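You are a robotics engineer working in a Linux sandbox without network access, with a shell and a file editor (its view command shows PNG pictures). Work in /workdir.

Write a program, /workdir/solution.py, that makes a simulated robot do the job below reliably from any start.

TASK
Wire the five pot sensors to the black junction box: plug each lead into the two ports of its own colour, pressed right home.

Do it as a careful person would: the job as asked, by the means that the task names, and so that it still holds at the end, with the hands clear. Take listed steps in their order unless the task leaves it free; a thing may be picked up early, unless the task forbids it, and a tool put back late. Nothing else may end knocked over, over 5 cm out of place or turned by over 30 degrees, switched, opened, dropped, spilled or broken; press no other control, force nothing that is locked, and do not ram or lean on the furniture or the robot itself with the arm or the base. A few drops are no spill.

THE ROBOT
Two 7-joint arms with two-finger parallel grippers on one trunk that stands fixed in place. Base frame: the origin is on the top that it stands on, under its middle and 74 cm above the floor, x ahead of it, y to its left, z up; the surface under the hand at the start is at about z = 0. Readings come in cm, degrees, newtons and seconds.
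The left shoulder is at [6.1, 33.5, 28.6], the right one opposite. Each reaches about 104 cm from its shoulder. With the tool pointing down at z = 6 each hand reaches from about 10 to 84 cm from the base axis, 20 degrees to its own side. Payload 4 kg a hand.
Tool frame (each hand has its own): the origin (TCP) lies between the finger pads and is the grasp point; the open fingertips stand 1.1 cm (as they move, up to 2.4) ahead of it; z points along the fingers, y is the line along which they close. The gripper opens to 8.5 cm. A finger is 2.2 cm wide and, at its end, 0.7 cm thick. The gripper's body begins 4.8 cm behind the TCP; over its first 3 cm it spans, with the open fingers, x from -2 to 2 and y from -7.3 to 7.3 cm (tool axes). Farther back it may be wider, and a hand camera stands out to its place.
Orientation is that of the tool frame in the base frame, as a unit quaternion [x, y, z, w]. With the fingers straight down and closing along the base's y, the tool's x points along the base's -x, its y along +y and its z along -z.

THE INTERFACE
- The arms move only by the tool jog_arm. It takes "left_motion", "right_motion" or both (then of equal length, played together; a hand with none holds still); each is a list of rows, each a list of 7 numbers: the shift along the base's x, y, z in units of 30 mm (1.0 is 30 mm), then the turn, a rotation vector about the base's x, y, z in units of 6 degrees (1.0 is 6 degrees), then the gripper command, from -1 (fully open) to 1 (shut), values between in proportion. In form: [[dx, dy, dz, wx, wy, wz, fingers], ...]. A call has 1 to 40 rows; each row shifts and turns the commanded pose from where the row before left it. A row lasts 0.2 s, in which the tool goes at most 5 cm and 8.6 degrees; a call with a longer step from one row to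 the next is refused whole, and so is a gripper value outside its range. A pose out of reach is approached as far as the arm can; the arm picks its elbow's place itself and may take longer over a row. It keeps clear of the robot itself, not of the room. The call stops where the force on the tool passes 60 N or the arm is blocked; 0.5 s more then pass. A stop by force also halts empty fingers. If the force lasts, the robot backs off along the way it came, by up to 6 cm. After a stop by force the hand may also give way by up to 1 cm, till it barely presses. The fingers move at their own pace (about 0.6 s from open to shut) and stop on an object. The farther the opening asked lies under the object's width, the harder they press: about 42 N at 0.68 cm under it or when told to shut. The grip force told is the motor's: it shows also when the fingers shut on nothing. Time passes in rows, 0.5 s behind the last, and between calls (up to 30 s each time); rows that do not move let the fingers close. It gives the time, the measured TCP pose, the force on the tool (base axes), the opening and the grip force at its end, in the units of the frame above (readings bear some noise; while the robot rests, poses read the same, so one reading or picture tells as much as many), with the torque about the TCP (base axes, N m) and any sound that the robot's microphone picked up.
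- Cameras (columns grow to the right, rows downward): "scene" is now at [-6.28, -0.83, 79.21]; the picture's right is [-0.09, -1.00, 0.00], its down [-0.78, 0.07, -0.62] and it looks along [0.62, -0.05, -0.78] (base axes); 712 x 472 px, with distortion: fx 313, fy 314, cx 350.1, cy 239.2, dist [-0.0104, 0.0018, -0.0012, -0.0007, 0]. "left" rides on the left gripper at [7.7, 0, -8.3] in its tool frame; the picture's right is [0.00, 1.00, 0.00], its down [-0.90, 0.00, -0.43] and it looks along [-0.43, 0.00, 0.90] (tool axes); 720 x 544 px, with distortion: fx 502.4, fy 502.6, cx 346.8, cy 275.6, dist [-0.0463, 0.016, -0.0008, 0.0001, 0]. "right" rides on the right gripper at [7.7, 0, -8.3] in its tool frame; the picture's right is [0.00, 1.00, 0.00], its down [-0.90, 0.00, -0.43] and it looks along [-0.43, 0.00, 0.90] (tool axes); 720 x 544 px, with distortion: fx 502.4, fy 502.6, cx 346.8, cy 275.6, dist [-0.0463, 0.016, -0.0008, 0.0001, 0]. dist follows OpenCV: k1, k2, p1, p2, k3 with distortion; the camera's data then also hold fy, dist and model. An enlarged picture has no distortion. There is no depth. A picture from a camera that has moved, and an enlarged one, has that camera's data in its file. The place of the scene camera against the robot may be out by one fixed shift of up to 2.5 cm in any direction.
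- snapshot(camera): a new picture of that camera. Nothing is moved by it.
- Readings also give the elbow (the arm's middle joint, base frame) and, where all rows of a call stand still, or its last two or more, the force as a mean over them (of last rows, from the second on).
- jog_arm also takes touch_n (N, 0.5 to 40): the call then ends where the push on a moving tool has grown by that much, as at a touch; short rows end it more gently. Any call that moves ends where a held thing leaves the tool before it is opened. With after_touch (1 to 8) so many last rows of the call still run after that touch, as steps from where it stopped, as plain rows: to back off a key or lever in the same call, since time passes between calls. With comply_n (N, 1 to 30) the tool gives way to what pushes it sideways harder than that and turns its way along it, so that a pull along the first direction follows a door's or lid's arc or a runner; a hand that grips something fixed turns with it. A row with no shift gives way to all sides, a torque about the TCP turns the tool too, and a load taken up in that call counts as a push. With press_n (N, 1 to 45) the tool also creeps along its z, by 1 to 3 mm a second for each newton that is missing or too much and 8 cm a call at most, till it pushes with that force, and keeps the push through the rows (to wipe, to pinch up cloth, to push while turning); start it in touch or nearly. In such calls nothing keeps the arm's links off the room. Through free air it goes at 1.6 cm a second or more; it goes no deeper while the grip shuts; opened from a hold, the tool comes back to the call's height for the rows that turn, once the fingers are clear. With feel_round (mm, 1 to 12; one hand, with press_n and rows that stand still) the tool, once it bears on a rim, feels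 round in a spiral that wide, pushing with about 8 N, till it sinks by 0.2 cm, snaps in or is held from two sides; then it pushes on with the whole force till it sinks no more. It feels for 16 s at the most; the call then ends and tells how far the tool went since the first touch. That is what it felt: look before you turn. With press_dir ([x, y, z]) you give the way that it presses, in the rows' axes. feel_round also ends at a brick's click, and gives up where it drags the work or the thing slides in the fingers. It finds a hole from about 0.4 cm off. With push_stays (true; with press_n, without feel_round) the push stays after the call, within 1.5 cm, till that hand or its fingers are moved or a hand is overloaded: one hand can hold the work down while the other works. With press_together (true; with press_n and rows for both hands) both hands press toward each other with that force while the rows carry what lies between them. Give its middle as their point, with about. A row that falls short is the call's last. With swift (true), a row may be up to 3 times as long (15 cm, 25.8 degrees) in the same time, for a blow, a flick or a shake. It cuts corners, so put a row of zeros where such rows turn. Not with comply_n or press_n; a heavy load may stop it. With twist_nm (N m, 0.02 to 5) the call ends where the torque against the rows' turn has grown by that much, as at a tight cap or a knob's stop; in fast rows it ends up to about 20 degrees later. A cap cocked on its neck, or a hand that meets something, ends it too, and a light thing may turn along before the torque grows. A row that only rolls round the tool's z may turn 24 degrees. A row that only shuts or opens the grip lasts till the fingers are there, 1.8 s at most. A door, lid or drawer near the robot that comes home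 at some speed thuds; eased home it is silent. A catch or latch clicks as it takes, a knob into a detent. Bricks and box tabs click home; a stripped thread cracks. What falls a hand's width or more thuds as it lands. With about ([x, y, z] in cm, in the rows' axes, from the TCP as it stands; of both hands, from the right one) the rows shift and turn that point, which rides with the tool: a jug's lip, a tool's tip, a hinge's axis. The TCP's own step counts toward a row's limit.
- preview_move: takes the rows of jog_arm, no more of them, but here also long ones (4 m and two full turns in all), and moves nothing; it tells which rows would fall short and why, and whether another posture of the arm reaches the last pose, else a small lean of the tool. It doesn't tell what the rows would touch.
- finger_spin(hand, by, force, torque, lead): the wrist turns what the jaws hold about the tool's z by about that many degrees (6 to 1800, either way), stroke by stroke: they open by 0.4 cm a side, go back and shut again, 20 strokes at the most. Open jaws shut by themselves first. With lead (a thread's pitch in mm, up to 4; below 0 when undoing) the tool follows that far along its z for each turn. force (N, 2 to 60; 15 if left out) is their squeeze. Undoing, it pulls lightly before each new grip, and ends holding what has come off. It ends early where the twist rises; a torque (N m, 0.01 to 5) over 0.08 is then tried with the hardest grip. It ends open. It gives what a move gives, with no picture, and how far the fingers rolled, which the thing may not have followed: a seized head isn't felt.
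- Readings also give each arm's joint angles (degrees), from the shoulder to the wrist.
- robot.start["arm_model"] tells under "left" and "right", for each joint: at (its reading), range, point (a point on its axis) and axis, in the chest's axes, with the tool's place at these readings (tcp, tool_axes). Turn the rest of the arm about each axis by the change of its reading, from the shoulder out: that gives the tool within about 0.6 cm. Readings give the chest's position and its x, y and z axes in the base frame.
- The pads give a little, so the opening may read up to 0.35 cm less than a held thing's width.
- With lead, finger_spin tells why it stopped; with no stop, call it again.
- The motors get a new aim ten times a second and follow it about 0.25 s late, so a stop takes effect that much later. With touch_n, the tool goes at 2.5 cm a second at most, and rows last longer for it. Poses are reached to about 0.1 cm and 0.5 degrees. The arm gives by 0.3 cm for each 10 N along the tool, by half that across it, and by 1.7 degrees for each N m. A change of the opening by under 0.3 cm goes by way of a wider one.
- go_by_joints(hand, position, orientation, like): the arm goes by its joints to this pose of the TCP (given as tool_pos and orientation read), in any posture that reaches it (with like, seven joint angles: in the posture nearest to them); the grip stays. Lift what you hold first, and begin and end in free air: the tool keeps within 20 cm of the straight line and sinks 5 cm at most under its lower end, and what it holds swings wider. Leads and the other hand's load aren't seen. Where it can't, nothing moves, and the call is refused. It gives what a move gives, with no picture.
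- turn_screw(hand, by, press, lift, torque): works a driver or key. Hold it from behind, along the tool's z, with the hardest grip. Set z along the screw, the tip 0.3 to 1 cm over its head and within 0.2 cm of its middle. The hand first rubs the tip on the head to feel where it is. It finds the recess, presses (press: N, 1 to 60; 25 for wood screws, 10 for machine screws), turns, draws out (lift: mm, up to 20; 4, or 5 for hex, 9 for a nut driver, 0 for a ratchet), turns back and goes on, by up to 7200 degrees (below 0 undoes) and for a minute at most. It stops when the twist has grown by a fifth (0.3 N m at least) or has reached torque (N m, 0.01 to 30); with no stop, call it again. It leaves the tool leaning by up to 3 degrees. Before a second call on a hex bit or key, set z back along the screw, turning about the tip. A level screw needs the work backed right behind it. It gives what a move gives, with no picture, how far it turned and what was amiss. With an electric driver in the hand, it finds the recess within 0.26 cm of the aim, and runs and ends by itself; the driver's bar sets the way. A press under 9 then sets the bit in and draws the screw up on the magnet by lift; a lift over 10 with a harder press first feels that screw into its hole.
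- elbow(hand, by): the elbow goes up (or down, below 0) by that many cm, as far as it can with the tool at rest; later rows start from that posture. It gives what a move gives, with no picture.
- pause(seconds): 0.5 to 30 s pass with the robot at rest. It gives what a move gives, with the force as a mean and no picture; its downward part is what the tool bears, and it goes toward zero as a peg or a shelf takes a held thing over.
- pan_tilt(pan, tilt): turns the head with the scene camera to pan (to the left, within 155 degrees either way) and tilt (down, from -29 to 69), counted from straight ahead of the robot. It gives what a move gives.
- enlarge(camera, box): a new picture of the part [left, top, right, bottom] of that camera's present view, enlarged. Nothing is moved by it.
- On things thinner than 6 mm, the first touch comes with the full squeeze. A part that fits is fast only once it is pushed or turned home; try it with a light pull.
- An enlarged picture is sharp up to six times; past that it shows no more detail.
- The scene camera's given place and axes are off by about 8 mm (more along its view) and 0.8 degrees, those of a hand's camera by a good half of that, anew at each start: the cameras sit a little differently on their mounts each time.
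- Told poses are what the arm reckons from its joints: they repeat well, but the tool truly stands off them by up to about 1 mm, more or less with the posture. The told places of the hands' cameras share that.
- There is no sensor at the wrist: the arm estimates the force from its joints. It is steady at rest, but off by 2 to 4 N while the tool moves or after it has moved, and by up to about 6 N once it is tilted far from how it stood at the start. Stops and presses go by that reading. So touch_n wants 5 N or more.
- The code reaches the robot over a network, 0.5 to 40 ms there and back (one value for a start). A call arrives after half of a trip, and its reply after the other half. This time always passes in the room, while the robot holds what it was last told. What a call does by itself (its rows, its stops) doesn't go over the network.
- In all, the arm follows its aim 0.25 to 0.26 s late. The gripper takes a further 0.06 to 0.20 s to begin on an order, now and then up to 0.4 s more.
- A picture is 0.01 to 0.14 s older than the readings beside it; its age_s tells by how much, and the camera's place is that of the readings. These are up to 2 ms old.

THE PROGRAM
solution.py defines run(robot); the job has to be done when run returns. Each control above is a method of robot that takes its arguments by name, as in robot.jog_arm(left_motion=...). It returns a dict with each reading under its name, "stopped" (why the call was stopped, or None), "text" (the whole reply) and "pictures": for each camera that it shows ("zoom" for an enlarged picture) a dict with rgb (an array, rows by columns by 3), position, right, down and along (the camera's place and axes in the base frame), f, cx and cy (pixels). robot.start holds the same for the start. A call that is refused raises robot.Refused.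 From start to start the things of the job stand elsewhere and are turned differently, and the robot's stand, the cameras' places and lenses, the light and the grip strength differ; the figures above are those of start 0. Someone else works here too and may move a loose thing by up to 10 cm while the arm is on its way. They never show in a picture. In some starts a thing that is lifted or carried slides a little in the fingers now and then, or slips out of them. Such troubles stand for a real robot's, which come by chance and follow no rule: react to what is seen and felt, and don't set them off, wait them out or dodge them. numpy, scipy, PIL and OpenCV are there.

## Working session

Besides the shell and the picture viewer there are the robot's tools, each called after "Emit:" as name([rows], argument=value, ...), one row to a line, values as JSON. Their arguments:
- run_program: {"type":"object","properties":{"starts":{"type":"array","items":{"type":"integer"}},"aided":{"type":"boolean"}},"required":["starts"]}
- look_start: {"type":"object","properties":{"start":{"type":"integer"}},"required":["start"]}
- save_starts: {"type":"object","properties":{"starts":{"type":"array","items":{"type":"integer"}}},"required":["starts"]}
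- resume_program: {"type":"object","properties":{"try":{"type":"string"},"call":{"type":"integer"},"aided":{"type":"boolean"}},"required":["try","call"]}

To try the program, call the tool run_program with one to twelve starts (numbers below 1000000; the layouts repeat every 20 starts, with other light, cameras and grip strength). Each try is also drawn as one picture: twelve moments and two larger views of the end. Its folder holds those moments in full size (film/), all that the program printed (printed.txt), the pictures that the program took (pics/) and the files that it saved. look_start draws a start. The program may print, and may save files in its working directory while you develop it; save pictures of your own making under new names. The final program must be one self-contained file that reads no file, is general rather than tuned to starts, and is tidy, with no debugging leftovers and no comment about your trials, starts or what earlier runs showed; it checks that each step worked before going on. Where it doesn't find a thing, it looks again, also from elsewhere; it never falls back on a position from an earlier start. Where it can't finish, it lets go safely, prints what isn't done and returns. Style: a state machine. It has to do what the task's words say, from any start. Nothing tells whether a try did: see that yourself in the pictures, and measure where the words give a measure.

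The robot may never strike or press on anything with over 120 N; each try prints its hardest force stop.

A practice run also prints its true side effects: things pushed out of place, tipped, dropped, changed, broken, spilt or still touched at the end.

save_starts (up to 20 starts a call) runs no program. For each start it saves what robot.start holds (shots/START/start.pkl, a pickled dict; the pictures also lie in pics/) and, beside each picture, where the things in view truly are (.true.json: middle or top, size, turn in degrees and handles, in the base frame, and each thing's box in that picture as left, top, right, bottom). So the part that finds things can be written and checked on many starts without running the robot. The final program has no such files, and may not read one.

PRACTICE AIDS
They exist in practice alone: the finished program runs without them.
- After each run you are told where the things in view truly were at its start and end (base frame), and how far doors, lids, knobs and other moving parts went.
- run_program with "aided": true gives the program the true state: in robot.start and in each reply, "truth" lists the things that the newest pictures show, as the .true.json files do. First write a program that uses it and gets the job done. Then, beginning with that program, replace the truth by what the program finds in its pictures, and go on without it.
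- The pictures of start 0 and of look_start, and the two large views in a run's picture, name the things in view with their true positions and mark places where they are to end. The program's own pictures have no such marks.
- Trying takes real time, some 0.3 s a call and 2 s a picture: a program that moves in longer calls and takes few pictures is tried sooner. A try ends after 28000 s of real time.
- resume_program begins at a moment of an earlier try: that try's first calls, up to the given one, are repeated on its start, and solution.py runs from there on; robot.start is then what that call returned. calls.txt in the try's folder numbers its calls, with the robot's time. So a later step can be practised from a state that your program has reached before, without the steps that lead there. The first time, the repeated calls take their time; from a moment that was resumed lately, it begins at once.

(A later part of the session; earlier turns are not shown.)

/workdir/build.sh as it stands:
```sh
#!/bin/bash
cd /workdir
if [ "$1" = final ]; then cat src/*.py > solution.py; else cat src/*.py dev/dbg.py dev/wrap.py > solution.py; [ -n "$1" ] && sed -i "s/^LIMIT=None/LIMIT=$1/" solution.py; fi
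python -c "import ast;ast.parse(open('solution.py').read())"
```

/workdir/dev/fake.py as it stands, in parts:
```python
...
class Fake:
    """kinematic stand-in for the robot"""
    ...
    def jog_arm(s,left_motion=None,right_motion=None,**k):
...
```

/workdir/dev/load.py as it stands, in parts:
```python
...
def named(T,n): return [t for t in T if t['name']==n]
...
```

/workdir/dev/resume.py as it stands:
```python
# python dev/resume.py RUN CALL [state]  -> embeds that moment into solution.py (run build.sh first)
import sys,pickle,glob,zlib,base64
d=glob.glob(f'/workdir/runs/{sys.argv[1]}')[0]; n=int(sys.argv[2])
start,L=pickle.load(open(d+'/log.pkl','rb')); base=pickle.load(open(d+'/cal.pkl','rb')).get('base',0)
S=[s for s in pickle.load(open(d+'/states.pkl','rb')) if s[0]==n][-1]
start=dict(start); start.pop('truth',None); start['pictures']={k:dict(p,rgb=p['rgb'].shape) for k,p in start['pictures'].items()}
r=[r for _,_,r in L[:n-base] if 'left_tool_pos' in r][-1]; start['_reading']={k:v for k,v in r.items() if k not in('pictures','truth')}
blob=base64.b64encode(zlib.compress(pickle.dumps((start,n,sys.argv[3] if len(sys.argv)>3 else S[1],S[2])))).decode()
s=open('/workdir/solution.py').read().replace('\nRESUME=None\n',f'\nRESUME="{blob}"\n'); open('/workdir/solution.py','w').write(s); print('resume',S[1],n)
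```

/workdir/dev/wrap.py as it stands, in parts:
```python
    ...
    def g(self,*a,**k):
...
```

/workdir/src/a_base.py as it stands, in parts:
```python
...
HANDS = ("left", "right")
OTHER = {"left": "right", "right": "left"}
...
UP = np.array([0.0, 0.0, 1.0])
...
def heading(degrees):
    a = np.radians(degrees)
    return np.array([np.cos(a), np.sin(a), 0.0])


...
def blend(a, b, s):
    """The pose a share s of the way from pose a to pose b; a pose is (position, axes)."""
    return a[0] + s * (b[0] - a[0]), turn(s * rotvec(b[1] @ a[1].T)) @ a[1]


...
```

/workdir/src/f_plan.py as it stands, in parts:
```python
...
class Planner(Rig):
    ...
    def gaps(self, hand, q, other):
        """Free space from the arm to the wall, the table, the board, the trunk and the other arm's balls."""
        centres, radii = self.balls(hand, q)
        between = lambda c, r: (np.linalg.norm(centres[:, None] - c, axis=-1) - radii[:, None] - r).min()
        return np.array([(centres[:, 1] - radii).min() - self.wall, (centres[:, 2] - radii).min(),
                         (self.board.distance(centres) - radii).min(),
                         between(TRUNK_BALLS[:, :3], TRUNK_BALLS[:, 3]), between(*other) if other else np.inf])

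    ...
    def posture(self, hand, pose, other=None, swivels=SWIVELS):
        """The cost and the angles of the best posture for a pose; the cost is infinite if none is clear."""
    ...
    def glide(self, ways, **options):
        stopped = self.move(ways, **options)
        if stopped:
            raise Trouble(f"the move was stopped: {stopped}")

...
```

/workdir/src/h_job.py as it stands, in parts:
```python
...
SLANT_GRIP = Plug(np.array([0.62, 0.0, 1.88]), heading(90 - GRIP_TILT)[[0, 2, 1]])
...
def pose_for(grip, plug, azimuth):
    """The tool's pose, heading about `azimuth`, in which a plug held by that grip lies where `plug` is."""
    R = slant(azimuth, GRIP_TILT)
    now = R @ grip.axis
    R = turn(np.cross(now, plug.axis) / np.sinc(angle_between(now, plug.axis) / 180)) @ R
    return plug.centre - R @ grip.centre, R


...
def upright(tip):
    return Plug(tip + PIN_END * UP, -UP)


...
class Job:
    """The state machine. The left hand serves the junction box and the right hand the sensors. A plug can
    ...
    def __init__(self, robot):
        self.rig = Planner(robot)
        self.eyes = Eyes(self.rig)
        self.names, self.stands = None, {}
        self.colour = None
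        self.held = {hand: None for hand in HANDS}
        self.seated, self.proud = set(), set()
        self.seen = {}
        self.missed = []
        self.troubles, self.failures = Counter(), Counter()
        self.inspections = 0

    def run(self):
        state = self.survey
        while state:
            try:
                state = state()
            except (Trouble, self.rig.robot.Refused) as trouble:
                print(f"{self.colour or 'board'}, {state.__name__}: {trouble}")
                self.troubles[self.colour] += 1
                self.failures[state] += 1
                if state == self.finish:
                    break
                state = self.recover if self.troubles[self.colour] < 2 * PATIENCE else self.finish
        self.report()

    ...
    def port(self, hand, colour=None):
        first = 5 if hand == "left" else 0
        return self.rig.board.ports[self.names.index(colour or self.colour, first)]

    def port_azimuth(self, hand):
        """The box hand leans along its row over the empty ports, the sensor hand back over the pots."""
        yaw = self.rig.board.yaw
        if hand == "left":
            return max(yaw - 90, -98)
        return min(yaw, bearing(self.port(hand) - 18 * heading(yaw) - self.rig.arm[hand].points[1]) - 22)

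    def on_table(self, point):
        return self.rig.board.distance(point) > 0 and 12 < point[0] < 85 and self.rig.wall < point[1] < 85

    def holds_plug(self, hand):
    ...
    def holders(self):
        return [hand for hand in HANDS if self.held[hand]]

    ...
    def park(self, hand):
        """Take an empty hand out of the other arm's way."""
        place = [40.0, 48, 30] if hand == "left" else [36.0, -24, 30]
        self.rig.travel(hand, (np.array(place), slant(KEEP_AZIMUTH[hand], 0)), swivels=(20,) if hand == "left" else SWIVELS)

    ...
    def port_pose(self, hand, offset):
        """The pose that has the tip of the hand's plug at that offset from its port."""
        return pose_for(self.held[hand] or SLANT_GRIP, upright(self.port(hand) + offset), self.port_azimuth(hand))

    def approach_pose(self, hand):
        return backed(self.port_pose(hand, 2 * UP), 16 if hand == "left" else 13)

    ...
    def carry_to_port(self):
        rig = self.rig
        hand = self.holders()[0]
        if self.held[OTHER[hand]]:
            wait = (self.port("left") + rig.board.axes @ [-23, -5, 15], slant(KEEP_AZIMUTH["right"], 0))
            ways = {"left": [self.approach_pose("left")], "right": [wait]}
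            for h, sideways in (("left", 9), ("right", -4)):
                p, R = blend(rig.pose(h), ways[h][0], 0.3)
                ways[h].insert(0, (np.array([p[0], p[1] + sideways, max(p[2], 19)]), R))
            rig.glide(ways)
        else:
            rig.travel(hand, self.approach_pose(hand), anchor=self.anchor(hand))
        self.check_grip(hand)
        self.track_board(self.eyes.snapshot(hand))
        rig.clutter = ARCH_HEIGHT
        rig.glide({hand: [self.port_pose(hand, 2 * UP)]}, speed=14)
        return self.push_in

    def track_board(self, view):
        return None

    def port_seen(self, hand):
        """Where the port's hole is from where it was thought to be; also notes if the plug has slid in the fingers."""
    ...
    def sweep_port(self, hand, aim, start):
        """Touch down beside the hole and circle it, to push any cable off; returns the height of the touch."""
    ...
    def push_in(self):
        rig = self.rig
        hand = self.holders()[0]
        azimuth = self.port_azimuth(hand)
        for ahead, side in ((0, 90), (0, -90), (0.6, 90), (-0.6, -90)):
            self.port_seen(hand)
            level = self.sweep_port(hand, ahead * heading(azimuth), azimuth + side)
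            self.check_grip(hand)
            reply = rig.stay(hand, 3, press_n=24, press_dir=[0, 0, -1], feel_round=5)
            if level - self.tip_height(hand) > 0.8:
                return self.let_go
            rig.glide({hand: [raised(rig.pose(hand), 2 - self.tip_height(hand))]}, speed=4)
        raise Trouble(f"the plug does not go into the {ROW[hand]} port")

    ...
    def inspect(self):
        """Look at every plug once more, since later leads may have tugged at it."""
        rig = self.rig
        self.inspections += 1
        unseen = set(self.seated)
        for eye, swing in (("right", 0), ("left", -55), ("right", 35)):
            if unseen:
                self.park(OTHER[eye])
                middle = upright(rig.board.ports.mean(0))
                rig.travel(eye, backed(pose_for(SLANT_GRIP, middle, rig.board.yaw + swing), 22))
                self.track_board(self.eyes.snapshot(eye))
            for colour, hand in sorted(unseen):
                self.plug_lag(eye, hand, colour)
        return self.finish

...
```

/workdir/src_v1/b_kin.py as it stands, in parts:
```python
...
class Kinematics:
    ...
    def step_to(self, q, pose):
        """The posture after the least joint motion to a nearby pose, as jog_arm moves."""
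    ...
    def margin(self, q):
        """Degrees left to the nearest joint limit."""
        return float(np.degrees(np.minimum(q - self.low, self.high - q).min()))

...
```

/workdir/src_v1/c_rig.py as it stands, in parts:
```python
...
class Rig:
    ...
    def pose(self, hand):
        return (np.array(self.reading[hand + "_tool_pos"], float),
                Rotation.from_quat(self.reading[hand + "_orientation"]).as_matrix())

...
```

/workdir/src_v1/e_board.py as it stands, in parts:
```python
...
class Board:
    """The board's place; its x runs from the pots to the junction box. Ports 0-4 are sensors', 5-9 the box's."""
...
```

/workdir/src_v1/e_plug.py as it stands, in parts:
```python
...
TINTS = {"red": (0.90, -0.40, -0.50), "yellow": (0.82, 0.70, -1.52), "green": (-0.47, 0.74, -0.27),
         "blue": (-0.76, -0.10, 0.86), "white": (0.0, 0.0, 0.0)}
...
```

```bash
cd /workdir/dev && cat > t8.py <<'E'
from fake import *
for wt in (15,30):
    out=[];gaps=[];dev=[];mar=[]
    for i in range(20):
        f=Fake(i,False); J=Job(f); g=J.rig; b=named(f.T,'sensor bar')[0]; g.board=Board(*b['centre'][:2],b['yaw']-90); g.wall=-45
        J.names='red yellow green blue white green red white yellow blue'.split(); A=g.arm['right']
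        for c in TINTS:
            J.colour=c; yaw=g.board.yaw
            az=yaw+min((0,-15,-30,-45),key=lambda d:abs(d)/wt+g.posture('right',pose_for(SLANT_GRIP,upright(J.port('right')),yaw+d),swivels=(0,))[0])
            J.port_azimuth=lambda h:az
            cost,q=g.posture('right',J.approach_pose('right'))
            a,bb=J.approach_pose('right'),J.port_pose('right',-UP)
            for s in np.linspace(0,1,12): q=A.step_to(q,blend(a,bb,s))
            out.append(np.degrees(q[5])); gaps.append(g.gaps('right',q,None)[[0,3]]); dev.append(az-yaw); mar.append(A.margin(q))
    print(wt,'J6',np.percentile(out,[0,5,25,50]).round(),'wall,trunk',np.min(gaps,0).round(1),'az-yaw',np.percentile(dev,[0,25,50,75]).round(),min(mar))
E
python t8.py
```

```text
15 J6 [22. 24. 28. 31.] wall,trunk [6.2 7.1] az-yaw [-30. -15.   0.   0.] 17.53583969158046
30 J6 [23. 24. 29. 32.] wall,trunk [6.2 6.4] az-yaw [-30. -15. -15.   0.] 19.982840490751812
```

```bash
cd /workdir && python - <<'E'
p='src/h_job.py'; s=open(p).read()
i=s.index("    def port_azimuth("); j=s.index("    def on_table(")
s=s[:i]+'''    def port_azimuth(self, hand):
        """The box hand leans along its row over the empty ports. The sensor hand leans back over the pots,
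        and a little to the side where its wrist would else be too straight."""
        yaw, plug = self.rig.board.yaw, upright(self.port(hand))
        if hand == "left":
            return max(yaw - 90, -98)
        cost = lambda swing: swing / 20 + self.rig.posture(hand, pose_for(SLANT_GRIP, plug, yaw - swing), None, (0,))[0]
        return yaw - min((0, 15, 30, 45), key=cost)

'''+s[j:]
s=s.replace("upright(self.port(hand) + offset), self.port_azimuth(hand))","upright(self.port(hand) + offset), self.azimuth)")
s=s.replace('''        hand = self.holders()[0]
        if self.held[OTHER[hand]]:
''','''        hand = self.holders()[0]
        self.azimuth = self.port_azimuth(hand)
        if self.held[OTHER[hand]]:
''')
s=s.replace('''            ways = {"left": [self.approach_pose("left")], "right": [wait]}
            for h, sideways in (("left", 9), ("right", -4)):
                p, R = blend(rig.pose(h), ways[h][0], 0.3)
                ways[h].insert(0, (np.array([p[0], p[1] + sideways, max(p[2], 19)]), R))
            rig.glide(ways)
''','''            ways = {"left": [self.approach_pose("left")], "right": [wait]}
            vias = {h: blend(rig.pose(h), ways[h][0], 0.3) for h in HANDS}
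            room = max(29 - np.linalg.norm(vias["left"][0] - vias["right"][0]), 0)
            for h, share in (("left", 0.7), ("right", -0.3)):
                p, R = vias[h]
                ways[h].insert(0, (np.array([p[0], p[1] + share * room, max(p[2], 19)]), R))
            rig.glide(ways)
''')
s=s.replace('''        azimuth = self.port_azimuth(hand)
        for ahead, side in ((0, 90), (0, -90), (0.6, 90), (-0.6, -90)):
            self.port_seen(hand)
            level = self.sweep_port(hand, ahead * heading(azimuth), azimuth + side)''','''        for ahead, side in ((0, 90), (0, -90), (0.6, 90), (-0.6, -90)):
            self.port_seen(hand)
            level = self.sweep_port(hand, ahead * heading(self.azimuth), self.azimuth + side)''')
s=s.replace('''        self.troubles[self.colour] += 1
        self.park(OTHER[hand])''','''        self.troubles[self.colour] += 1
        self.azimuth = self.port_azimuth(hand)
        self.park(OTHER[hand])''')
s=s.replace("        self.colour = None\n        self.held","        self.colour, self.azimuth = None, None\n        self.held")
s=s.replace('(("right", 0), ("left", -55), ("right", 35))','(("right", -10), ("left", -60))')
open(p,'w').write(s)
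E
cd dev && for i in 0 6 8 11 2 14; do python t6.py $i | tail -1 | cut -c1-300 & done; wait; nproc
```

```text
6 t=563 [([31.0, -3.0], -105), ([31.0, 16.0], 40)] {'tether carry_to_port': 28.0, 'tether push_in': 27.0}
2 t=556 [([31.0, -3.0], -105), ([31.0, 16.0], 40)] {'tether carry_to_port': 28.0, 'tether push_in': 27.0}
0 t=561 [([31.0, -3.0], -105), ([31.0, 16.0], 40)] {'tether carry_to_port': 28.0, 'tether push_in': 27.0}
14 t=569 [([31.0, -3.0], -105), ([28.0, 16.0], 50)] {'tether carry_to_port': 28.0, 'tether push_in': 27.0}
11 t=553 [([31.0, 3.0], -120), ([31.0, 16.0], 40)] {'green pick_up right joint': 5.6, 'green hand_over right joint': 5.6, 'tether carry_to_port': 26.0, 'tether push_in': 27.0}
8 t=560 [([31.0, -3.0], -105), ([28.0, 16.0], 50)] {'tether carry_to_port': 28.0, 'tether push_in': 27.0}
2
```

```bash
cd /workdir
./build.sh 2
```

```text
(no output)
```

Emit:
run_program(starts=[100,101,103,104,106,109], aided=true)

```text
start 100: the program ran to its end; ended at 478 s after 268 calls; force stops 0; side effects: none; picture: runs/014_start100/film.png
truly, at the start (base frame, cm): red lead middle [73.1, 46.2, 0.2]; red plug middle [64.2, 39.5, 0.7], turned 117.0 degrees; red plug middle [62.4, 43.1, 0.7], turned 117.0 degrees; yellow lead middle [66.5, -34.9, 0.3]; yellow plug middle [58.7, -43.9, 0.7], turned 129.0 degrees; yellow plug middle [55.5, -36.9, 0.7], turned 117.0 degrees; green lead middle [29.9, -36.4, 0.3]; green plug middle [30.1, -25.3, 0.7], turned -10.0 degrees; green plug middle [34.0, -26.1, 0.7], turned -10.0 degrees; blue lead middle [62.8, -46.7, 0.9]; blue plug middle [52.5, -48.7, 0.7], turned -57.0 degrees; blue plug middle [54.0, -40.6, 0.8], turned 139.0 degrees; white lead middle [59.5, 46.1, 0.3];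 white plug middle [48.3, 46.4, 0.7], turned 55.0 degrees; white plug middle [50.8, 49.5, 0.7], turned 53.0 degrees; sensor bar middle [54.3, 4.0, 2.7], turned 95.0 degrees
truly, at the end (base frame, cm): red lead middle [54.5, -2.0, 6.2]; red plug middle [61.7, 0.1, 5.1], turned -83.0 degrees; red plug middle [53.6, -8.9, 5.3], turned 20.0 degrees; yellow lead middle [66.5, -34.9, 0.3]; yellow plug middle [58.7, -43.9, 0.7], turned 129.0 degrees; yellow plug middle [55.5, -36.9, 0.7], turned 117.0 degrees; green lead middle [60.1, 2.4, 7.5]; green plug middle [62.1, -4.5, 5.1], turned -85.0 degrees; green plug middle [52.5, 3.9, 5.3], turned 2.0 degrees; blue lead middle [62.8, -46.7, 0.9]; blue plug middle [52.5, -48.7, 0.7], turned -57.0 degrees; blue plug middle [54.0, -40.6, 0.8], turned 139.0 degrees; white lead middle [59.5, 46.1, 0.3]; white plug middle [48.3, 46.4, 0.7], turned 56.0 degrees; white plug middle [50.8, 49.5, 0.7], turned 53.0 degrees; sensor bar middle [54.3, 4.0, 2.7], turned 95.0 degrees
Not pressed home: the yellow lead's junction box plug, the yellow lead's sensor plug, the blue lead's junction box plug, the blue lead's sensor plug, the white lead's junction box plug, the white lead's sensor plug

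start 101: the program ran to its end; ended at 340 s after 185 calls; force stops 0; side effects: none; picture: runs/014_start101/film.png
truly, at the start (base frame, cm): red lead middle [65.8, 36.0, 0.3]; red plug middle [57.8, 28.3, 0.7], turned 126.0 degrees; red plug middle [55.6, 31.6, 0.7], turned 126.0 degrees; yellow lead middle [69.3, -32.6, 0.2]; yellow plug middle [61.0, -40.0, 0.7], turned 118.0 degrees; yellow plug middle [58.9, -36.6, 0.7], turned 120.0 degrees; green lead middle [35.6, -60.2, 0.3]; green plug middle [36.7, -49.2, 0.7], turned -15.0 degrees; green plug middle [40.5, -50.3, 0.7], turned -15.0 degrees; blue lead middle [56.5, -51.9, 0.3]; blue plug middle [48.2, -59.2, 0.7], turned 123.0 degrees; blue plug middle [46.2, -55.8, 0.7], turned 123.0 degrees; white lead middle [47.9, 39.8, 0.3]; white plug middle [38.1, 34.8, 0.7], turned 108.0 degrees; white plug middle [36.9, 38.6, 0.7], turned 108.0 degrees; sensor bar middle [50.5, -4.9, 2.7], turned 72.0 degrees
truly, at the end (base frame, cm): red lead middle [52.9, -19.5, 7.9]; red plug middle [44.9, -16.6, 5.4], turned 11.0 degrees; red plug middle [55.7, -11.5, 5.1], turned 176.0 degrees; yellow lead middle [69.3, -32.6, 0.2]; yellow plug middle [61.0, -40.0, 0.7], turned 118.0 degrees; yellow plug middle [58.9, -36.6, 0.7], turned 120.0 degrees; green lead middle [54.9, -10.0, 7.3]; green plug middle [54.2, -15.9, 5.2], turned -98.0 degrees; green plug middle [48.8, -4.4, 5.3], turned -17.0 degrees; blue lead middle [56.5, -51.9, 0.3]; blue plug middle [48.2, -59.2, 0.7], turned 123.0 degrees; blue plug middle [46.2, -55.8, 0.7], turned 123.0 degrees; white lead middle [47.7, 40.4, 0.3]; white plug middle [38.1, 34.8, 0.7], turned 112.0 degrees; white plug middle [36.9, 38.6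, 0.7], turned 106.0 degrees; sensor bar middle [50.5, -4.9, 2.7], turned 72.0 degrees
Not pressed home: the yellow lead's junction box plug, the yellow lead's sensor plug, the blue lead's junction box plug, the blue lead's sensor plug, the white lead's junction box plug, the white lead's sensor plug

start 103: the program ran to its end; ended at 355 s after 192 calls; force stops 0; side effects: none; picture: runs/014_start103/film.png
truly, at the start (base frame, cm): red lead middle [48.9, 36.0, 0.3]; red plug middle [37.8, 34.8, 0.7], turned 87.0 degrees; red plug middle [38.1, 38.8, 0.7], turned 88.0 degrees; yellow lead middle [61.2, -30.2, 0.3]; yellow plug middle [52.8, -37.3, 0.7], turned 122.0 degrees; yellow plug middle [50.8, -33.9, 0.7], turned 125.0 degrees; green lead middle [46.1, -35.3, 0.3]; green plug middle [50.9, -25.7, 0.7], turned -29.0 degrees; green plug middle [54.3, -27.7, 0.7], turned -28.0 degrees; blue lead middle [64.2, -52.5, 0.3]; blue plug middle [53.2, -51.4, 0.7], turned 76.0 degrees; blue plug middle [54.3, -47.5, 0.7], turned 76.0 degrees; white lead middle [57.8, 40.5, 0.3]; white plug middle [47.3, 43.9, 0.7], turned 63.0 degrees; white plug middle [49.2, 47.4, 0.7], turned 63.0 degrees; sensor bar middle [52.7, 5.2, 2.7], turned 82.0 degrees
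truly, at the end (base frame, cm): red lead middle [57.4, -8.7, 7.8]; red plug middle [49.1, -7.2, 5.3], turned 22.0 degrees; red plug middle [59.0, -0.3, 5.1], turned -173.0 degrees; yellow lead middle [61.2, -30.2, 0.3]; yellow plug middle [52.8, -37.3, 0.7], turned 122.0 degrees; yellow plug middle [50.8, -33.9, 0.7], turned 121.0 degrees; green lead middle [52.0, -4.5, 7.4]; green plug middle [51.0, 5.5, 5.3], turned 37.0 degrees; green plug middle [58.3, -4.9, 5.2], turned -99.0 degrees; blue lead middle [64.2, -52.5, 0.3]; blue plug middle [53.2, -51.4, 0.7], turned 76.0 degrees; blue plug middle [54.3, -47.5, 0.7], turned 76.0 degrees; white lead middle [57.8, 40.5, 0.3]; white plug middle [47.3, 43.9, 0.7], turned 63.0 degrees; white plug middle [49.2, 47.4, 0.7], turned 63.0 degrees; sensor bar middle [52.7, 5.2, 2.7], turned 82.0 degrees
Not pressed home: the yellow lead's junction box plug, the yellow lead's sensor plug, the blue lead's junction box plug, the blue lead's sensor plug, the white lead's junction box plug, the white lead's sensor plug

start 104: the program ran to its end; ended at 849 s after 417 calls; force stops 0; side effects: none; picture: runs/014_start104/film.png
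truly, at the start (base frame, cm): red lead middle [49.0, 42.4, 0.3]; red plug middle [38.0, 41.3, 0.7], turned 88.0 degrees; red plug middle [38.2, 45.3, 0.7], turned 88.0 degrees; yellow lead middle [66.7, -29.7, 0.3]; yellow plug middle [56.3, -33.7, 0.7], turned 102.0 degrees; yellow plug middle [55.6, -29.8, 0.7], turned 102.0 degrees; green lead middle [39.2, -31.5, 0.3]; green plug middle [39.4, -20.4, 0.7], turned -10.0 degrees; green plug middle [43.3, -21.2, 0.7], turned -10.0 degrees; blue lead middle [70.9, -49.5, 0.3]; blue plug middle [60.0, -48.0, 0.7], turned 74.0 degrees; blue plug middle [61.2, -44.2, 0.7], turned 74.0 degrees; white lead middle [51.9, 62.7, 0.3]; white plug middle [41.9, 57.9, 0.7], turned 107.0 degrees; white plug middle [40.9, 61.8, 0.7], turned 107.0 degrees; sensor bar middle [52.5, 12.8, 2.7], turned 91.0 degrees
truly, at the end (base frame, cm): red lead middle [59.4, -0.2, 7.4]; red plug middle [50.9, -0.1, 5.4], turned 29.0 degrees; red plug middle [59.6, 8.2, 5.1], turned -160.0 degrees; yellow lead middle [66.7, -29.7, 0.3]; yellow plug middle [56.3, -33.7, 0.7], turned 102.0 degrees; yellow plug middle [55.6, -29.8, 0.7], turned 102.0 degrees; green lead middle [35.6, 10.3, 2.0]; green plug middle [29.7, 14.7, 0.7], turned -12.0 degrees; green plug middle [34.0, 19.8, 0.7], turned -39.0 degrees; blue lead middle [70.9, -49.5, 0.3]; blue plug middle [60.0, -48.0, 0.7], turned 74.0 degrees; blue plug middle [61.2, -44.2, 0.7], turned 74.0 degrees; white lead middle [51.7, 16.0, 10.1]; white plug middle [50.6, 25.6, 5.3], turned 45.0 degrees; white plug middle [59.5, 12.9, 5.1], turned -154.0 degrees
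green, push_in: the plug does not go into the sensor port
green, push_in: the plug does not go into the sensor port
green, hand_over: the free plug does not stand still on its pin
green, hand_over: the free plug does not stand still on its pin
green, search: the lead is not to be seen
green, search: the lead is not to be seen
Not pressed home: the yellow lead's junction box plug, the yellow lead's sensor plug, the green lead's junction box plug, the green lead's sensor plug, the blue lead's junction box plug, the blue lead's sensor plug

start 106: the program ran to its end; ended at 338 s after 187 calls; force stops 0; side effects: none; picture: runs/014_start106/film.png
truly, at the start (base frame, cm): red lead middle [74.2, 34.1, 0.2]; red plug middle [64.3, 29.1, 0.7], turned 103.0 degrees; red plug middle [63.2, 33.0, 0.7], turned 104.0 degrees; yellow lead middle [64.4, -47.4, 0.4]; yellow plug middle [54.4, -42.6, 0.7], turned 15.0 degrees; yellow plug middle [56.7, -39.4, 0.7], turned 58.0 degrees; green lead middle [37.9, -38.3, 0.3]; green plug middle [35.3, -27.5, 0.7], turned 5.0 degrees; green plug middle [39.2, -27.3, 0.7], turned 5.0 degrees; blue lead middle [60.8, -53.0, 0.3]; blue plug middle [50.1, -55.9, 0.7], turned 97.0 degrees; blue plug middle [49.8, -51.9, 0.7], turned 97.0 degrees; white lead middle [55.9, 47.6, 0.3]; white plug middle [44.9, 47.1, 0.7], turned 84.0 degrees; white plug middle [45.4, 51.0, 0.7], turned 84.0 degrees; sensor bar middle [53.4, -0.9, 2.7], turned 95.0 degrees
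truly, at the end (base frame, cm): red lead middle [61.1, -13.6, 7.9]; red plug middle [52.8, -13.8, 5.3], turned 21.0 degrees; red plug middle [60.8, -4.9, 5.1], turned -171.0 degrees; yellow lead middle [64.4, -47.4, 0.4]; yellow plug middle [54.4, -42.6, 0.7], turned 15.0 degrees; yellow plug middle [56.7, -39.4, 0.7], turned 58.0 degrees; green lead middle [59.5, -3.6, 7.3]; green plug middle [61.2, -9.4, 5.2], turned -85.0 degrees; green plug middle [51.6, -1.0, 5.3], turned 5.0 degrees; blue lead middle [60.8, -53.0, 0.3]; blue plug middle [50.1, -55.9, 0.7], turned 97.0 degrees; blue plug middle [49.8, -51.9, 0.7], turned 97.0 degrees; white lead middle [55.9, 47.6, 0.3]; white plug middle [44.9, 47.1, 0.7], turned 84.0 degrees; white plug middle [45.4, 51.0, 0.7], turned 84.0 degrees; sensor bar middle [53.4, -0.9, 2.7], turned 95.0 degrees
Not pressed home: the yellow lead's junction box plug, the yellow lead's sensor plug, the blue lead's junction box plug, the blue lead's sensor plug, the white lead's junction box plug, the white lead's sensor plug

start 109: the program ran to its end; ended at 553 s after 320 calls; force stops 0; side effects: none; picture: runs/014_start109/film.png
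truly, at the start (base frame, cm): red lead middle [66.9, 48.5, 0.3]; red plug middle [58.7, 41.0, 0.7], turned 124.0 degrees; red plug middle [56.6, 44.4, 0.7], turned 125.0 degrees; yellow lead middle [55.9, -33.3, 0.3]; yellow plug middle [46.1, -38.4, 0.7], turned 108.0 degrees; yellow plug middle [44.9, -34.5, 0.7], turned 109.0 degrees; green lead middle [37.6, -47.6, 0.3]; green plug middle [35.2, -36.7, 0.7], turned 4.0 degrees; green plug middle [39.2, -36.6, 0.7], turned 3.0 degrees; blue lead middle [62.0, -46.4, 0.3]; blue plug middle [51.8, -50.8, 0.7], turned 105.0 degrees; blue plug middle [50.9, -46.9, 0.7], turned 105.0 degrees; white lead middle [46.2, 45.7, 0.3]; white plug middle [35.4, 43.0, 0.7], turned 95.0 degrees; white plug middle [35.2, 47.0, 0.7], turned 95.0 degrees; sensor bar middle [50.1, 2.5, 2.7], turned 74.0 degrees
truly, at the end (base frame, cm): red lead middle [8.6, 13.4, 1.1]; red plug middle [23.2, 6.8, 0.7], turned -105.0 degrees; red plug middle [8.8, 7.6, 0.7], turned 63.0 degrees; yellow lead middle [55.9, -33.3, 0.3]; yellow plug middle [46.1, -38.4, 0.7], turned 108.0 degrees; yellow plug middle [44.9, -34.5, 0.7], turned 109.0 degrees; green lead middle [52.2, -1.8, 6.8]; green plug middle [54.3, -8.3, 5.2], turned -86.0 degrees; green plug middle [48.4, 3.0, 5.4], turned -16.0 degrees; blue lead middle [62.0, -46.4, 0.3]; blue plug middle [51.8, -50.8, 0.7], turned 105.0 degrees; blue plug middle [50.9, -46.9, 0.7], turned 105.0 degrees; white lead middle [50.2, 5.6, 9.2]; white plug middle [51.9, 15.4, 5.4], turned 28.0 degrees; white plug middle [56.9, 0.6, 5.2], turned -152.0 degrees; sensor bar middle [50.1, 2.5, 2.7], turned 74.0 degrees
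red, hand_over: the free plug does not stand still on its pin
red, hand_over: the free plug does not stand still on its pin
red, search: the lead is not to be seen
red, search: the lead is not to be seen
red, search: the lead is not to be seen
red, search: the lead is not to be seen
red, search: the lead is not to be seen
white, hand_over: the free plug does not stand still on its pin
Not pressed home: the red lead's junction box plug, the red lead's sensor plug, the yellow lead's junction box plug, the yellow lead's sensor plug, the blue lead's junction box plug, the blue lead's sensor plug
```

```bash
cd /workdir && cat > dev/v.sh <<'E'
#!/bin/bash
# v.sh RUN [from to] : events only, or all lines between two call numbers
f=$(ls -d /workdir/runs/$1)/dbg.txt
if [ -z "$2" ]; then awk '/^#/{n=$1} /^==|^\*\*|^--/{print n, $0} /heard|stopped/{sub(/jog_arm.*!!/,"");print}' $f | sed 's/ held=.*//; s/TRUTH/T/' | cut -c1-${W:-190}
else awk -v a=$2 -v b=$3 '/^#/{n=substr($1,2)+0} n>=a&&n<=b' $f | sed 's/ [0-9.]*s t=/ t=/; s/jog_arm/jog/; s/go_by_joints/gbj/; s/, /,/g' | cut -c1-${W:-230}; fi
E
chmod +x dev/v.sh; dev/v.sh 014_start104 | head -90
```

```text
 == None survey
#24 == green pick_up
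#32 == green hand_over
#39 -- standing_plug['left'] -> Plug([30.34 -3.01  2.26],[-0.16 -0.14 -0.98]) T [31.0, -10.6, 36.6]t105 [30.4, -3.1, 2.3]t9
#44 == green lay_down
#48 == green hand_over
#55 -- standing_plug['right'] -> Plug([32.31 15.43  2.23],[-0.23 -0.   -0.97]) T [32.1, 14.5, 2.3]t6 [31.9, 20.7, 33.6]t35
#60 == green carry_to_port
#62 -- track_board[] -> None T [36.1, -1.7, 17.0]t24 [59.6, 11.9, 21.7]t4
#63 == green push_in
#64 -- port_seen['left'] -> [0.18, [-0.09  0.05  0.  ]] T [36.1, -1.7, 17.0]t24 [59.7, 3.5, 8.1]t4
#66  stopped in row 7 (left hand): the force on the tool changed by as much as was asked; the commanded pose now lies on the row's line, as far along as the tool got
#68 -- sweep_port['left'] -> 0.02 T [36.1, -1.7, 17.0]t24 [59.7, 3.7, 6.2]t4
#69  the left tool went since the first touch: [-0.01, 0.13, -0.66] | heard: snap | stopped in row 3 (left hand): it sank and bears again, or is held from two sides; the commanded pose is no
#69 == green let_go
#72 -- plug_lag['left', 'left'] -> 0.20 T [36.1, -1.7, 17.0]t24 [59.6, 3.6, 5.2]t2
#74 == green carry_to_port
#76 -- track_board[] -> None T [42.4, 12.7, 18.6]t14 [59.6, 3.6, 5.2]t2
#77 == green push_in
#78 -- port_seen['right'] -> [-0.12, [ 0.03 -0.    0.  ]] T [50.4, 12.7, 8.3]t14 [59.6, 3.6, 5.2]t2
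#80  stopped in row 8 (right hand): the force on the tool changed by as much as was asked; the commanded pose now lies on the row's line, as far along as the tool got
#82 -- sweep_port['right'] -> -0.18 T [50.5, 12.8, 6.3]t14 [59.6, 3.6, 5.2]t2
#83  the right tool went since the first touch: [-0.31, 0.19, -0.44] | stopped in row 3 (right hand): it sank and bears again, or is held from two sides; the commanded pose is now the measur
#85 -- port_seen['right'] -> [-0.08, [-0.02 -0.04  0.  ]] T [50.2, 12.9, 8.4]t14 [59.6, 3.6, 5.2]t2
#87  stopped in row 8 (right hand): the force on the tool changed by as much as was asked; the commanded pose now lies on the row's line, as far along as the tool got
#89 -- sweep_port['right'] -> -0.18 T [50.5, 12.8, 6.4]t14 [59.6, 3.7, 5.2]t2
#90  the right tool went since the first touch: [-0.21, 0.22, -0.49] | stopped in row 3 (right hand): it sank and bears again, or is held from two sides; the commanded pose is now the measur
#92 -- port_seen['right'] -> [0.00, [ 0.05 -0.01  0.  ]] T [50.3, 12.9, 8.4]t12 [59.6, 3.7, 5.2]t1
#94  stopped in row 8 (right hand): the force on the tool changed by as much as was asked; the commanded pose now lies on the row's line, as far along as the tool got
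#96 -- sweep_port['right'] -> -0.19 T [51.0, 12.9, 6.4]t12 [59.6, 3.7, 5.2]t1
#97  the right tool went since the first touch: [-0.92, -0.03, -0.52] | stopped in row 3 (right hand): it sank and bears again, or is held from two sides; the commanded pose is now the measu
#99 -- port_seen['right'] -> [-0.06, [-0.01  0.02  0.  ]] T [50.2, 12.8, 8.4]t14 [59.6, 3.7, 5.2]t1
#101  stopped in row 8 (right hand): the force on the tool changed by as much as was asked; the commanded pose now lies on the row's line, as far along as the tool got
#103 -- sweep_port['right'] -> -0.18 T [49.9, 12.8, 6.4]t12 [59.6, 3.7, 5.2]t1
#104  the right tool went since the first touch: [0.21, -0.06, -0.48] | stopped in row 3 (right hand): it sank and bears again, or is held from two sides; the commanded pose is now the measu
#105 ** push_in raised Trouble: the plug does not go into the sensor port
#105 == green recover
#109 == green carry_to_port
#111 -- track_board[] -> None T [42.3, 12.7, 18.6]t13 [59.6, 3.7, 5.2]t1
#112 == green push_in
#113 -- port_seen['right'] -> [-0.04, [0.06 0.03 0.  ]] T [50.5, 12.7, 8.3]t12 [59.6, 3.7, 5.2]t1
#115  stopped in row 9 (right hand): the force on the tool changed by as much as was asked; the commanded pose now lies on the row's line, as far along as the tool got
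#117 -- sweep_port['right'] -> -0.16 T [50.5, 12.8, 6.4]t12 [59.6, 3.7, 5.2]t1
#118  the right tool went since the first touch: [-0.13, 0.22, -0.4] | stopped in row 3 (right hand): it sank and bears again, or is held from two sides; the commanded pose is now the measur
#120 -- port_seen['right'] -> [-0.02, [ 0.02 -0.01  0.  ]] T [50.3, 12.9, 8.5]t12 [59.6, 3.7, 5.2]t1
#122  stopped in row 8 (right hand): the force on the tool changed by as much as was asked; the commanded pose now lies on the row's line, as far along as the tool got
#124 -- sweep_port['right'] -> -0.16 T [50.5, 12.7, 6.3]t11 [59.6, 3.7, 5.2]t1
#125  the right tool went since the first touch: [-0.09, -0.13, -0.32] | stopped in row 3 (right hand): it sank and bears again, or is held from two sides; the commanded pose is now the meas
#127 -- port_seen['right'] -> [-0.02, [-0.02 -0.01  0.  ]] T [50.3, 12.7, 8.4]t12 [59.6, 3.7, 5.2]t1
#131 -- sweep_port['right'] -> -0.17 T [51.2, 12.5, 6.2]t10 [59.6, 3.7, 5.2]t0
#134 -- port_seen['right'] -> [0.04, [ 0.08 -0.03  0.  ]] T [50.0, 12.5, 7.3]t10 [59.6, 3.7, 5.2]t0
#136  stopped in row 8 (right hand): the force on the tool changed by as much as was asked; the commanded pose now lies on the row's line, as far along as the tool got
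#138 -- sweep_port['right'] -> -0.15 T [49.8, 12.7, 6.4]t10 [59.6, 3.7, 5.2]t0
#139  the right tool went since the first touch: [0.27, -0.11, -0.5] | stopped in row 3 (right hand): it sank and bears again, or is held from two sides; the commanded pose is now the measur
#140 ** push_in raised Trouble: the plug does not go into the sensor port
#140 == green recover
#143 == green set_down
#147 == green unplug
#151 -- track_board[] -> None T [37.7, -0.6, 1.3]t59 [59.6, 3.7, 5.2]t0
#153 -- plug_lag['left', 'left'] -> 0.14 T [37.7, -0.6, 1.3]t59 [59.6, 3.7, 5.2]t0
#156  heard: pop
#157 == green recover
#161 == green hand_over
#169 -- standing_plug['right'] -> Plug([29.44 13.78  3.59],[ 0.37  0.4  -0.84]) T [29.5, 13.8, 3.3]t28 [31.9, 21.0, 33.6]t35
#175 -- standing_plug['right'] -> Plug([30.52 15.36  1.72],[ 0.49  0.45 -0.75]) T [30.6, 15.3, 1.8]t41 [31.9, 21.0, 31.6]t36
#181 -- standing_plug['right'] -> None T [29.8, 14.7, 2.0]t32 [31.9, 21.0, 32.3]t35
#187 -- standing_plug['right'] -> None T [39.7, 16.2, 2.1]t39 [31.9, 21.0, 31.8]t36
#188 ** hand_over raised Trouble: the free plug does not stand still on its pin
#188 == green recover
#193 == green hand_over
#201 -- standing_plug['right'] -> None T [29.5, 16.2, 3.0]t31 [31.9, 21.1, 33.5]t35
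#207 -- standing_plug['right'] -> None T [30.4, 15.3, 2.5]t32 [31.9, 20.9, 33.1]t36
#213 -- standing_plug['right'] -> Plug([30.77 15.64  1.94],[ 0.38  0.38 -0.84]) T [31.0, 15.8, 2.0]t33 [31.9, 20.9, 32.6]t36
#219 -- standing_plug['right'] -> None T [31.0, 15.9, 2.7]t33 [31.9, 20.9, 33.3]t36
#220 ** hand_over raised Trouble: the free plug does not stand still on its pin
#220 == green recover
#224 == green set_down
#228 == green pick_up
#228 == green search
#236 ** search raised Trouble: the lead is not to be seen
#236 == green recover
#239 == green pick_up
#239 == green search
#247 ** search raised Trouble: the lead is not to be seen
#247 == green recover
#248 == red pick_up
#255 == red hand_over
#263 -- standing_plug['right'] -> Plug([30.54 17.32  2.28],[ 0.03  0.16 -0.99]) T [30.7, 17.4, 2.3]t6 [31.1, 23.7, 36.6]t77
#268 == red lay_down
#272 == red hand_over
```

```bash
cd /workdir && cat > dev/v.sh <<'E'
#!/bin/bash
# v.sh RUN [from to] : events only, or all lines between two call numbers
f=$(ls -d /workdir/runs/$1)/dbg.txt
if [ -z "$2" ]; then awk '/^#/{n=$1} /^==|^\*\*|^--/{print n, $0} /heard|stopped/{sub(/jog_arm.*!!/,"");print}' $f | grep -v "changed by as much\|track_board.*None\|== .* \(let_go\|push_in\|carry_to_port\|lay_down\)" | sed 's/ held=.*//; s/TRUTH/T/; s/| stopped in row 3.*//; s/the .* tool went since the first touch://; s/  */ /g; s/, /,/g; s/ == / /; s/ -- / /'| tr -d "'" | cut -c1-${W:-190}
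else awk -v a=$2 -v b=$3 '/^#/{n=substr($1,2)+0} n>=a&&n<=b' $f | sed 's/ [0-9.]*s t=/ t=/; s/jog_arm/jog/; s/go_by_joints/gbj/; s/, /,/g' | cut -c1-${W:-230}; fi
E
for s in 100 101 103 106 109; do echo "--- $s"; dev/v.sh 014_start$s | grep "standing_plug\|\*\*" ; done
```

```text
--- 100
#39 standing_plug[left] -> Plug([29.81 -1.42 2.29],[ 0.03 0.01 -1. ]) T [29.8,-1.7,2.3]t2 [31.0,-10.6,36.3]t104
#55 standing_plug[right] -> Plug([30.41 15.23 2.23],[ 0.15 0.22 -0.96]) T [31.9,20.8,33.4]t36 [30.2,15.1,2.2]t11
#141 standing_plug[right] -> Plug([29.99 17. 2.27],[ 0.08 0.17 -0.98]) T [31.0,23.7,36.9]t93 [29.7,16.9,2.3]t7
#157 standing_plug[left] -> None T [30.2,-0.3,2.6]t12 [25.8,-3.0,33.8]t36
#163 standing_plug[left] -> Plug([29.5 0.6 2.21],[-0.01 -0.26 -0.97]) T [29.4,0.2,2.2]t13 [25.7,-3.0,33.3]t36
--- 101
#39 standing_plug[left] -> None T [31.5,-3.8,2.3]t2 [31.0,-10.6,36.7]t77
#45 standing_plug[left] -> Plug([31.42 -3.83 2.28],[ 0.01 -0.13 -0.99]) T [31.4,-3.9,2.3]t6 [31.0,-10.5,36.2]t77
#61 standing_plug[right] -> Plug([30.04 15.21 2.79],[ 0.2 0.27 -0.94]) T [31.9,20.9,33.6]t34 [30.3,15.5,2.4]t18
#67 standing_plug[right] -> Plug([30.08 15.36 2.03],[ 0.27 0.4 -0.88]) T [31.9,21.0,32.6]t38 [30.1,15.2,2.1]t26
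#73 standing_plug[right] -> Plug([29.86 15. 2.17],[ 0.2 0.29 -0.94]) T [31.9,20.9,33.4]t37 [29.9,14.9,2.2]t18
#121 standing_plug[right] -> Plug([30.28 16.11 2.29],[-0.01 0.14 -0.99]) T [30.2,16.0,2.3]t7 [31.0,23.7,37.0]t90
#137 standing_plug[left] -> Plug([31.6 -1.12 2.18],[-0.31 -0.06 -0.95]) T [25.9,-3.0,33.8]t39 [31.6,-1.2,2.2]t18
--- 103
#39 standing_plug[left] -> Plug([31.67 -5.01 2.25],[-0.16 -0.18 -0.97]) T [31.0,-10.7,37.0]t89 [31.7,-5.0,2.2]t12
#55 standing_plug[right] -> Plug([30.91 15.21 3. ],[ 0.06 0.29 -0.96]) T [31.3,15.5,2.6]t13 [31.9,21.0,33.7]t33
#61 standing_plug[right] -> Plug([31.25 15.55 2.16],[ 0.04 0.36 -0.93]) T [31.3,15.4,2.2]t18 [31.9,21.0,32.7]t34
#109 standing_plug[right] -> Plug([30.95 16.18 2.29],[ 0.07 0.13 -0.99]) T [31.0,16.1,2.3]t3 [31.0,23.5,36.6]t77
#125 standing_plug[left] -> Plug([31.9 -1.21 2.15],[-0.36 -0.04 -0.93]) T [26.0,-3.1,33.7]t38 [31.9,-1.2,2.1]t22
--- 106
#39 standing_plug[left] -> Plug([30.37 -3.07 2.29],[-0.03 -0.13 -0.99]) T [30.4,-3.3,2.3]t4 [30.9,-10.6,36.6]t90
#55 standing_plug[right] -> Plug([30.11 15.33 2.16],[ 0.18 0.3 -0.94]) T [31.9,21.0,33.4]t37 [30.2,15.3,2.2]t15
#103 standing_plug[right] -> Plug([31.3 16.33 2.26],[ 0.07 0.2 -0.98]) T [31.3,16.4,2.3]t8 [31.0,23.5,36.9]t93
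#120 standing_plug[left] -> Plug([31.81 -0.68 2.18],[-0.32 -0.07 -0.95]) T [26.2,-2.9,33.6]t40 [31.9,-0.9,2.2]t19
--- 109
#39 standing_plug[left] -> Plug([30.72 2.89 2.29],[-0.07 -0.13 -0.99]) T [30.7,2.9,2.3]t4 [31.0,-4.8,36.6]t90
#55 standing_plug[right] -> Plug([29.85 15.05 2.2 ],[ 0.22 0.22 -0.95]) T [31.9,20.9,33.6]t38 [30.1,15.1,2.2]t15
#103 standing_plug[right] -> Plug([32.03 16.4 2.28],[ 0.11 0.1 -0.99]) T [31.0,23.6,37.0]t91 [32.3,16.5,2.3]t9
#117 standing_plug[left] -> None T [27.3,11.1,15.7]t15 [26.1,2.9,33.5]t30
#121 standing_plug[left] -> None T [27.7,11.2,15.2]t15 [26.0,3.0,33.0]t31
#125 standing_plug[left] -> None T [27.7,11.4,14.7]t15 [26.1,3.0,32.4]t31
#129 standing_plug[left] -> None T [27.5,11.7,14.1]t16 [26.1,3.0,31.9]t31
#130 ** hand_over raised Trouble: the free plug does not stand still on its pin
#141 standing_plug[left] -> None T [27.1,12.1,15.7]t17 [26.1,3.0,33.5]t31
#145 standing_plug[left] -> None T [27.9,11.8,15.2]t16 [26.1,2.9,32.9]t31
#149 standing_plug[left] -> None T [27.4,11.6,14.7]t16 [26.1,2.9,32.5]t31
#153 standing_plug[left] -> None T [27.6,11.7,14.1]t16 [26.1,3.0,31.9]t31
#154 ** hand_over raised Trouble: the free plug does not stand still on its pin
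#171 ** search raised Trouble: the lead is not to be seen
#182 ** search raised Trouble: the lead is not to be seen
#191 ** search raised Trouble: the lead is not to be seen
#200 ** search raised Trouble: the lead is not to be seen
#209 ** search raised Trouble: the lead is not to be seen
#225 standing_plug[right] -> None T [31.9,17.7,2.3]t4 [31.0,23.7,36.7]t76
#231 standing_plug[right] -> None T [30.8,17.0,2.3]t5 [31.1,23.7,36.1]t76
#237 standing_plug[right] -> None T [30.7,17.0,2.3]t7 [31.0,23.7,35.6]t76
#243 standing_plug[right] -> None T [30.7,16.9,2.3]t9 [31.0,23.7,35.2]t76
#244 ** hand_over raised Trouble: the free plug does not stand still on its pin
#256 standing_plug[right] -> Plug([30.08 17.13 2.3 ],[ 0.04 0.1 -0.99]) T [30.3,17.1,2.3]t2 [30.9,23.8,36.7]t76
#272 standing_plug[left] -> Plug([31.85 5.16 2.18],[-0.33 -0.05 -0.94]) T [26.1,3.0,33.5]t38 [31.8,5.2,2.2]t19
```

```bash
cd /workdir && for s in 100 101 103 106 109; do echo "--- $s"; dev/v.sh 014_start$s | grep -v "standing_plug\|\*\*\|hand_over\|pick_up\|search\|recover" | python -c "
import sys,re
o=''
for l in sys.stdin:
    l=l.strip()
    if 'port_seen' in l:
        m=re.findall(r'\[([-\d.]+),([-\d.]+),([-\d.]+)\]t(\d+)',l); t=min(m,key=lambda x:abs(float(x[2])-8.3)) if m else '????'
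        o+='\n'+re.sub(r' T .*','',l).replace('port_seen','').replace(' -> ',' ')+' tilt'+t[3]
    elif 'sweep' in l: o+=' lev'+l.split()[3]
    elif 'plug_lag' in l: o+=' lag '+l.split()[3]
    else: o+=' '+l.split(' ',1)[-1].replace('| heard: ','')
print(o)"; done
```

```text
--- 100
 survey
#64 [left] [-0.06,[0.12 0.55 0. ]] tilt1 lev-0.03 [-0.02,0.63,-0.96] snap lag -0.32
#78 [right] [0.34,[ 0.34 -0.24 0. ]] tilt4 lev0.27 [0.26,-0.28,-0.88] snap lag 0.50 green unplug lag 0.44 heard: pop
#97 [right] [-0.04,[ 0.35 -0.3 0. ]] tilt2 lev0.36 [-0.15,0.01,-0.69] snap lag 0.44 green unplug lag 0.38 heard: pop
#116 [right] [-0.06,[ 0.37 -0.28 0. ]] tilt1 lev0.33 [-0.08,-0.03,-0.7] snap lag 0.30
#172 [left] [-0.02,[-0.02 0.5 0. ]] tilt2 lev0.04 [0.0,0.48,-0.93] snap lag -0.16
#186 [right] [0.28,[ 0.61 -0.15 0. ]] tilt5 lev-0.11 [0.65,-0.15,-0.89] snap lag 0.58 red unplug lag 0.58 heard: pop
#205 [right] [-0.14,[ 0.61 -0.12 0. ]] tilt3 lev0.50 [-0.09,0.14,-0.67] snap lag 0.40 red unplug lag 0.46 heard: pop
#224 [right] [-0.06,[ 0.57 -0.18 0. ]] tilt1 lev0.38 [-0.05,0.07,-0.7] snap lag 0.40 red unplug lag 0.36 heard: pop
#243 [right] [0.00,[ 0.59 -0.14 0. ]] tilt1 lev0.29 [-0.03,0.08,-0.67] snap lag 0.38 None inspect lag 0.00 lag 0.16 lag 0.08 lag -0.04 lag -0.14 lag -0.28 lag -0.14 lag -0.30 None finish
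--- 101
 survey
#82 [left] [0.20,[-0.02 0.16 0. ]] tilt5 lev-0.02 [-0.2,0.23,-0.65] snap lag 0.14
#96 [right] [0.34,[ 0.3 -0.09 0. ]] tilt2 lev0.26 [-0.06,0.03,-0.67] snap lag 0.30
#146 [left] [0.08,[-0.01 0.15 0. ]] tilt1 lev-0.03 [0.01,0.05,-0.68] snap lag 0.02
#160 [right] [0.28,[0.28 0.03 0. ]] tilt6 lev-0.01 [0.21,0.05,-0.87] snap lag 0.38 None inspect lag 0.42 lag 0.12 lag 0.10 lag 0.30 lag 0.02 lag -0.14 lag -0.08 lag 0.04 None finish
--- 103
 survey
#70 [left] [0.18,[0.08 0.12 0. ]] tilt3 lev-0.02 [0.03,0.07,-0.65] snap lag 0.16
#84 [right] [0.34,[0.18 0.12 0. ]] tilt4 lev0.25 [-0.07,0.04,-0.63] snap lag 0.26
#134 [left] [0.14,[0.04 0.06 0. ]] tilt1 lev-0.02 [0.01,0.07,-0.67] snap lag 0.14
#148 [right] [0.20,[0.35 0.26 0. ]] tilt6 lev-0.01 [0.44,0.13,-0.88] snap lag 0.44 red unplug lag 0.42 heard: pop
#167 [right] [-0.08,[0.36 0.24 0. ]] tilt4 lev0.32 [-0.07,0.11,-0.68] snap lag 0.28 None inspect lag 0.08 lag 0.14 lag 0.10 lag 0.06 lag 0.12 lag 0.08 lag 0.12 lag 0.04 None finish
--- 106
 survey
#64 [left] [-0.04,[-0.05 0.13 0. ]] tilt4 lev0.20 [-0.01,0.11,-0.66] snap lag 0.10
#78 [right] [0.36,[ 0.16 -0.15 0. ]] tilt5 lev0.29 [-0.09,0.04,-0.67] snap lag 0.34
#129 [left] [0.18,[-0.03 0.09 0. ]] tilt3 lev-0.01 [0.0,0.11,-0.66] snap lag 0.16
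#143 [right] [0.34,[0.22 0.03 0. ]] tilt8 lev0.29 [0.04,0.04,-0.77] snap lag 0.48 red unplug lag 0.44 heard: pop
#162 [right] [-0.08,[0.22 0.02 0. ]] tilt4 lev0.34 [-0.1,0.08,-0.64] snap lag 0.30 None inspect lag 0.52 lag 0.18 lag 0.10 lag 0.18 lag -0.02 lag -0.04 lag 0.00 lag -0.06 None finish
--- 109
 survey
#64 [left] [0.26,[ 0.07 -0.02 0. ]] tilt6 lev0.00 [0.0,0.11,-0.62] snap lag 0.28
#78 [right] [0.10,[-0.2 0.18 0. ]] tilt3 lev0.03 [-0.24,0.07,-0.86] snap lag 0.12 red set_down
#281 [left] [None,[ 0.03 -0.11 0. ]] tilt2 lev0.01 [0.01,0.07,-0.66] snap lag 0.26
#295 [right] [0.10,[-0.21 0.02 0. ]] tilt5 lev0.00 [-0.3,0.2,-0.71] snap lag 0.02 None inspect lag 0.00 lag -0.16 lag 0.00 lag 0.10 lag 0.22 lag 0.08 lag 0.20 lag None None finish
```

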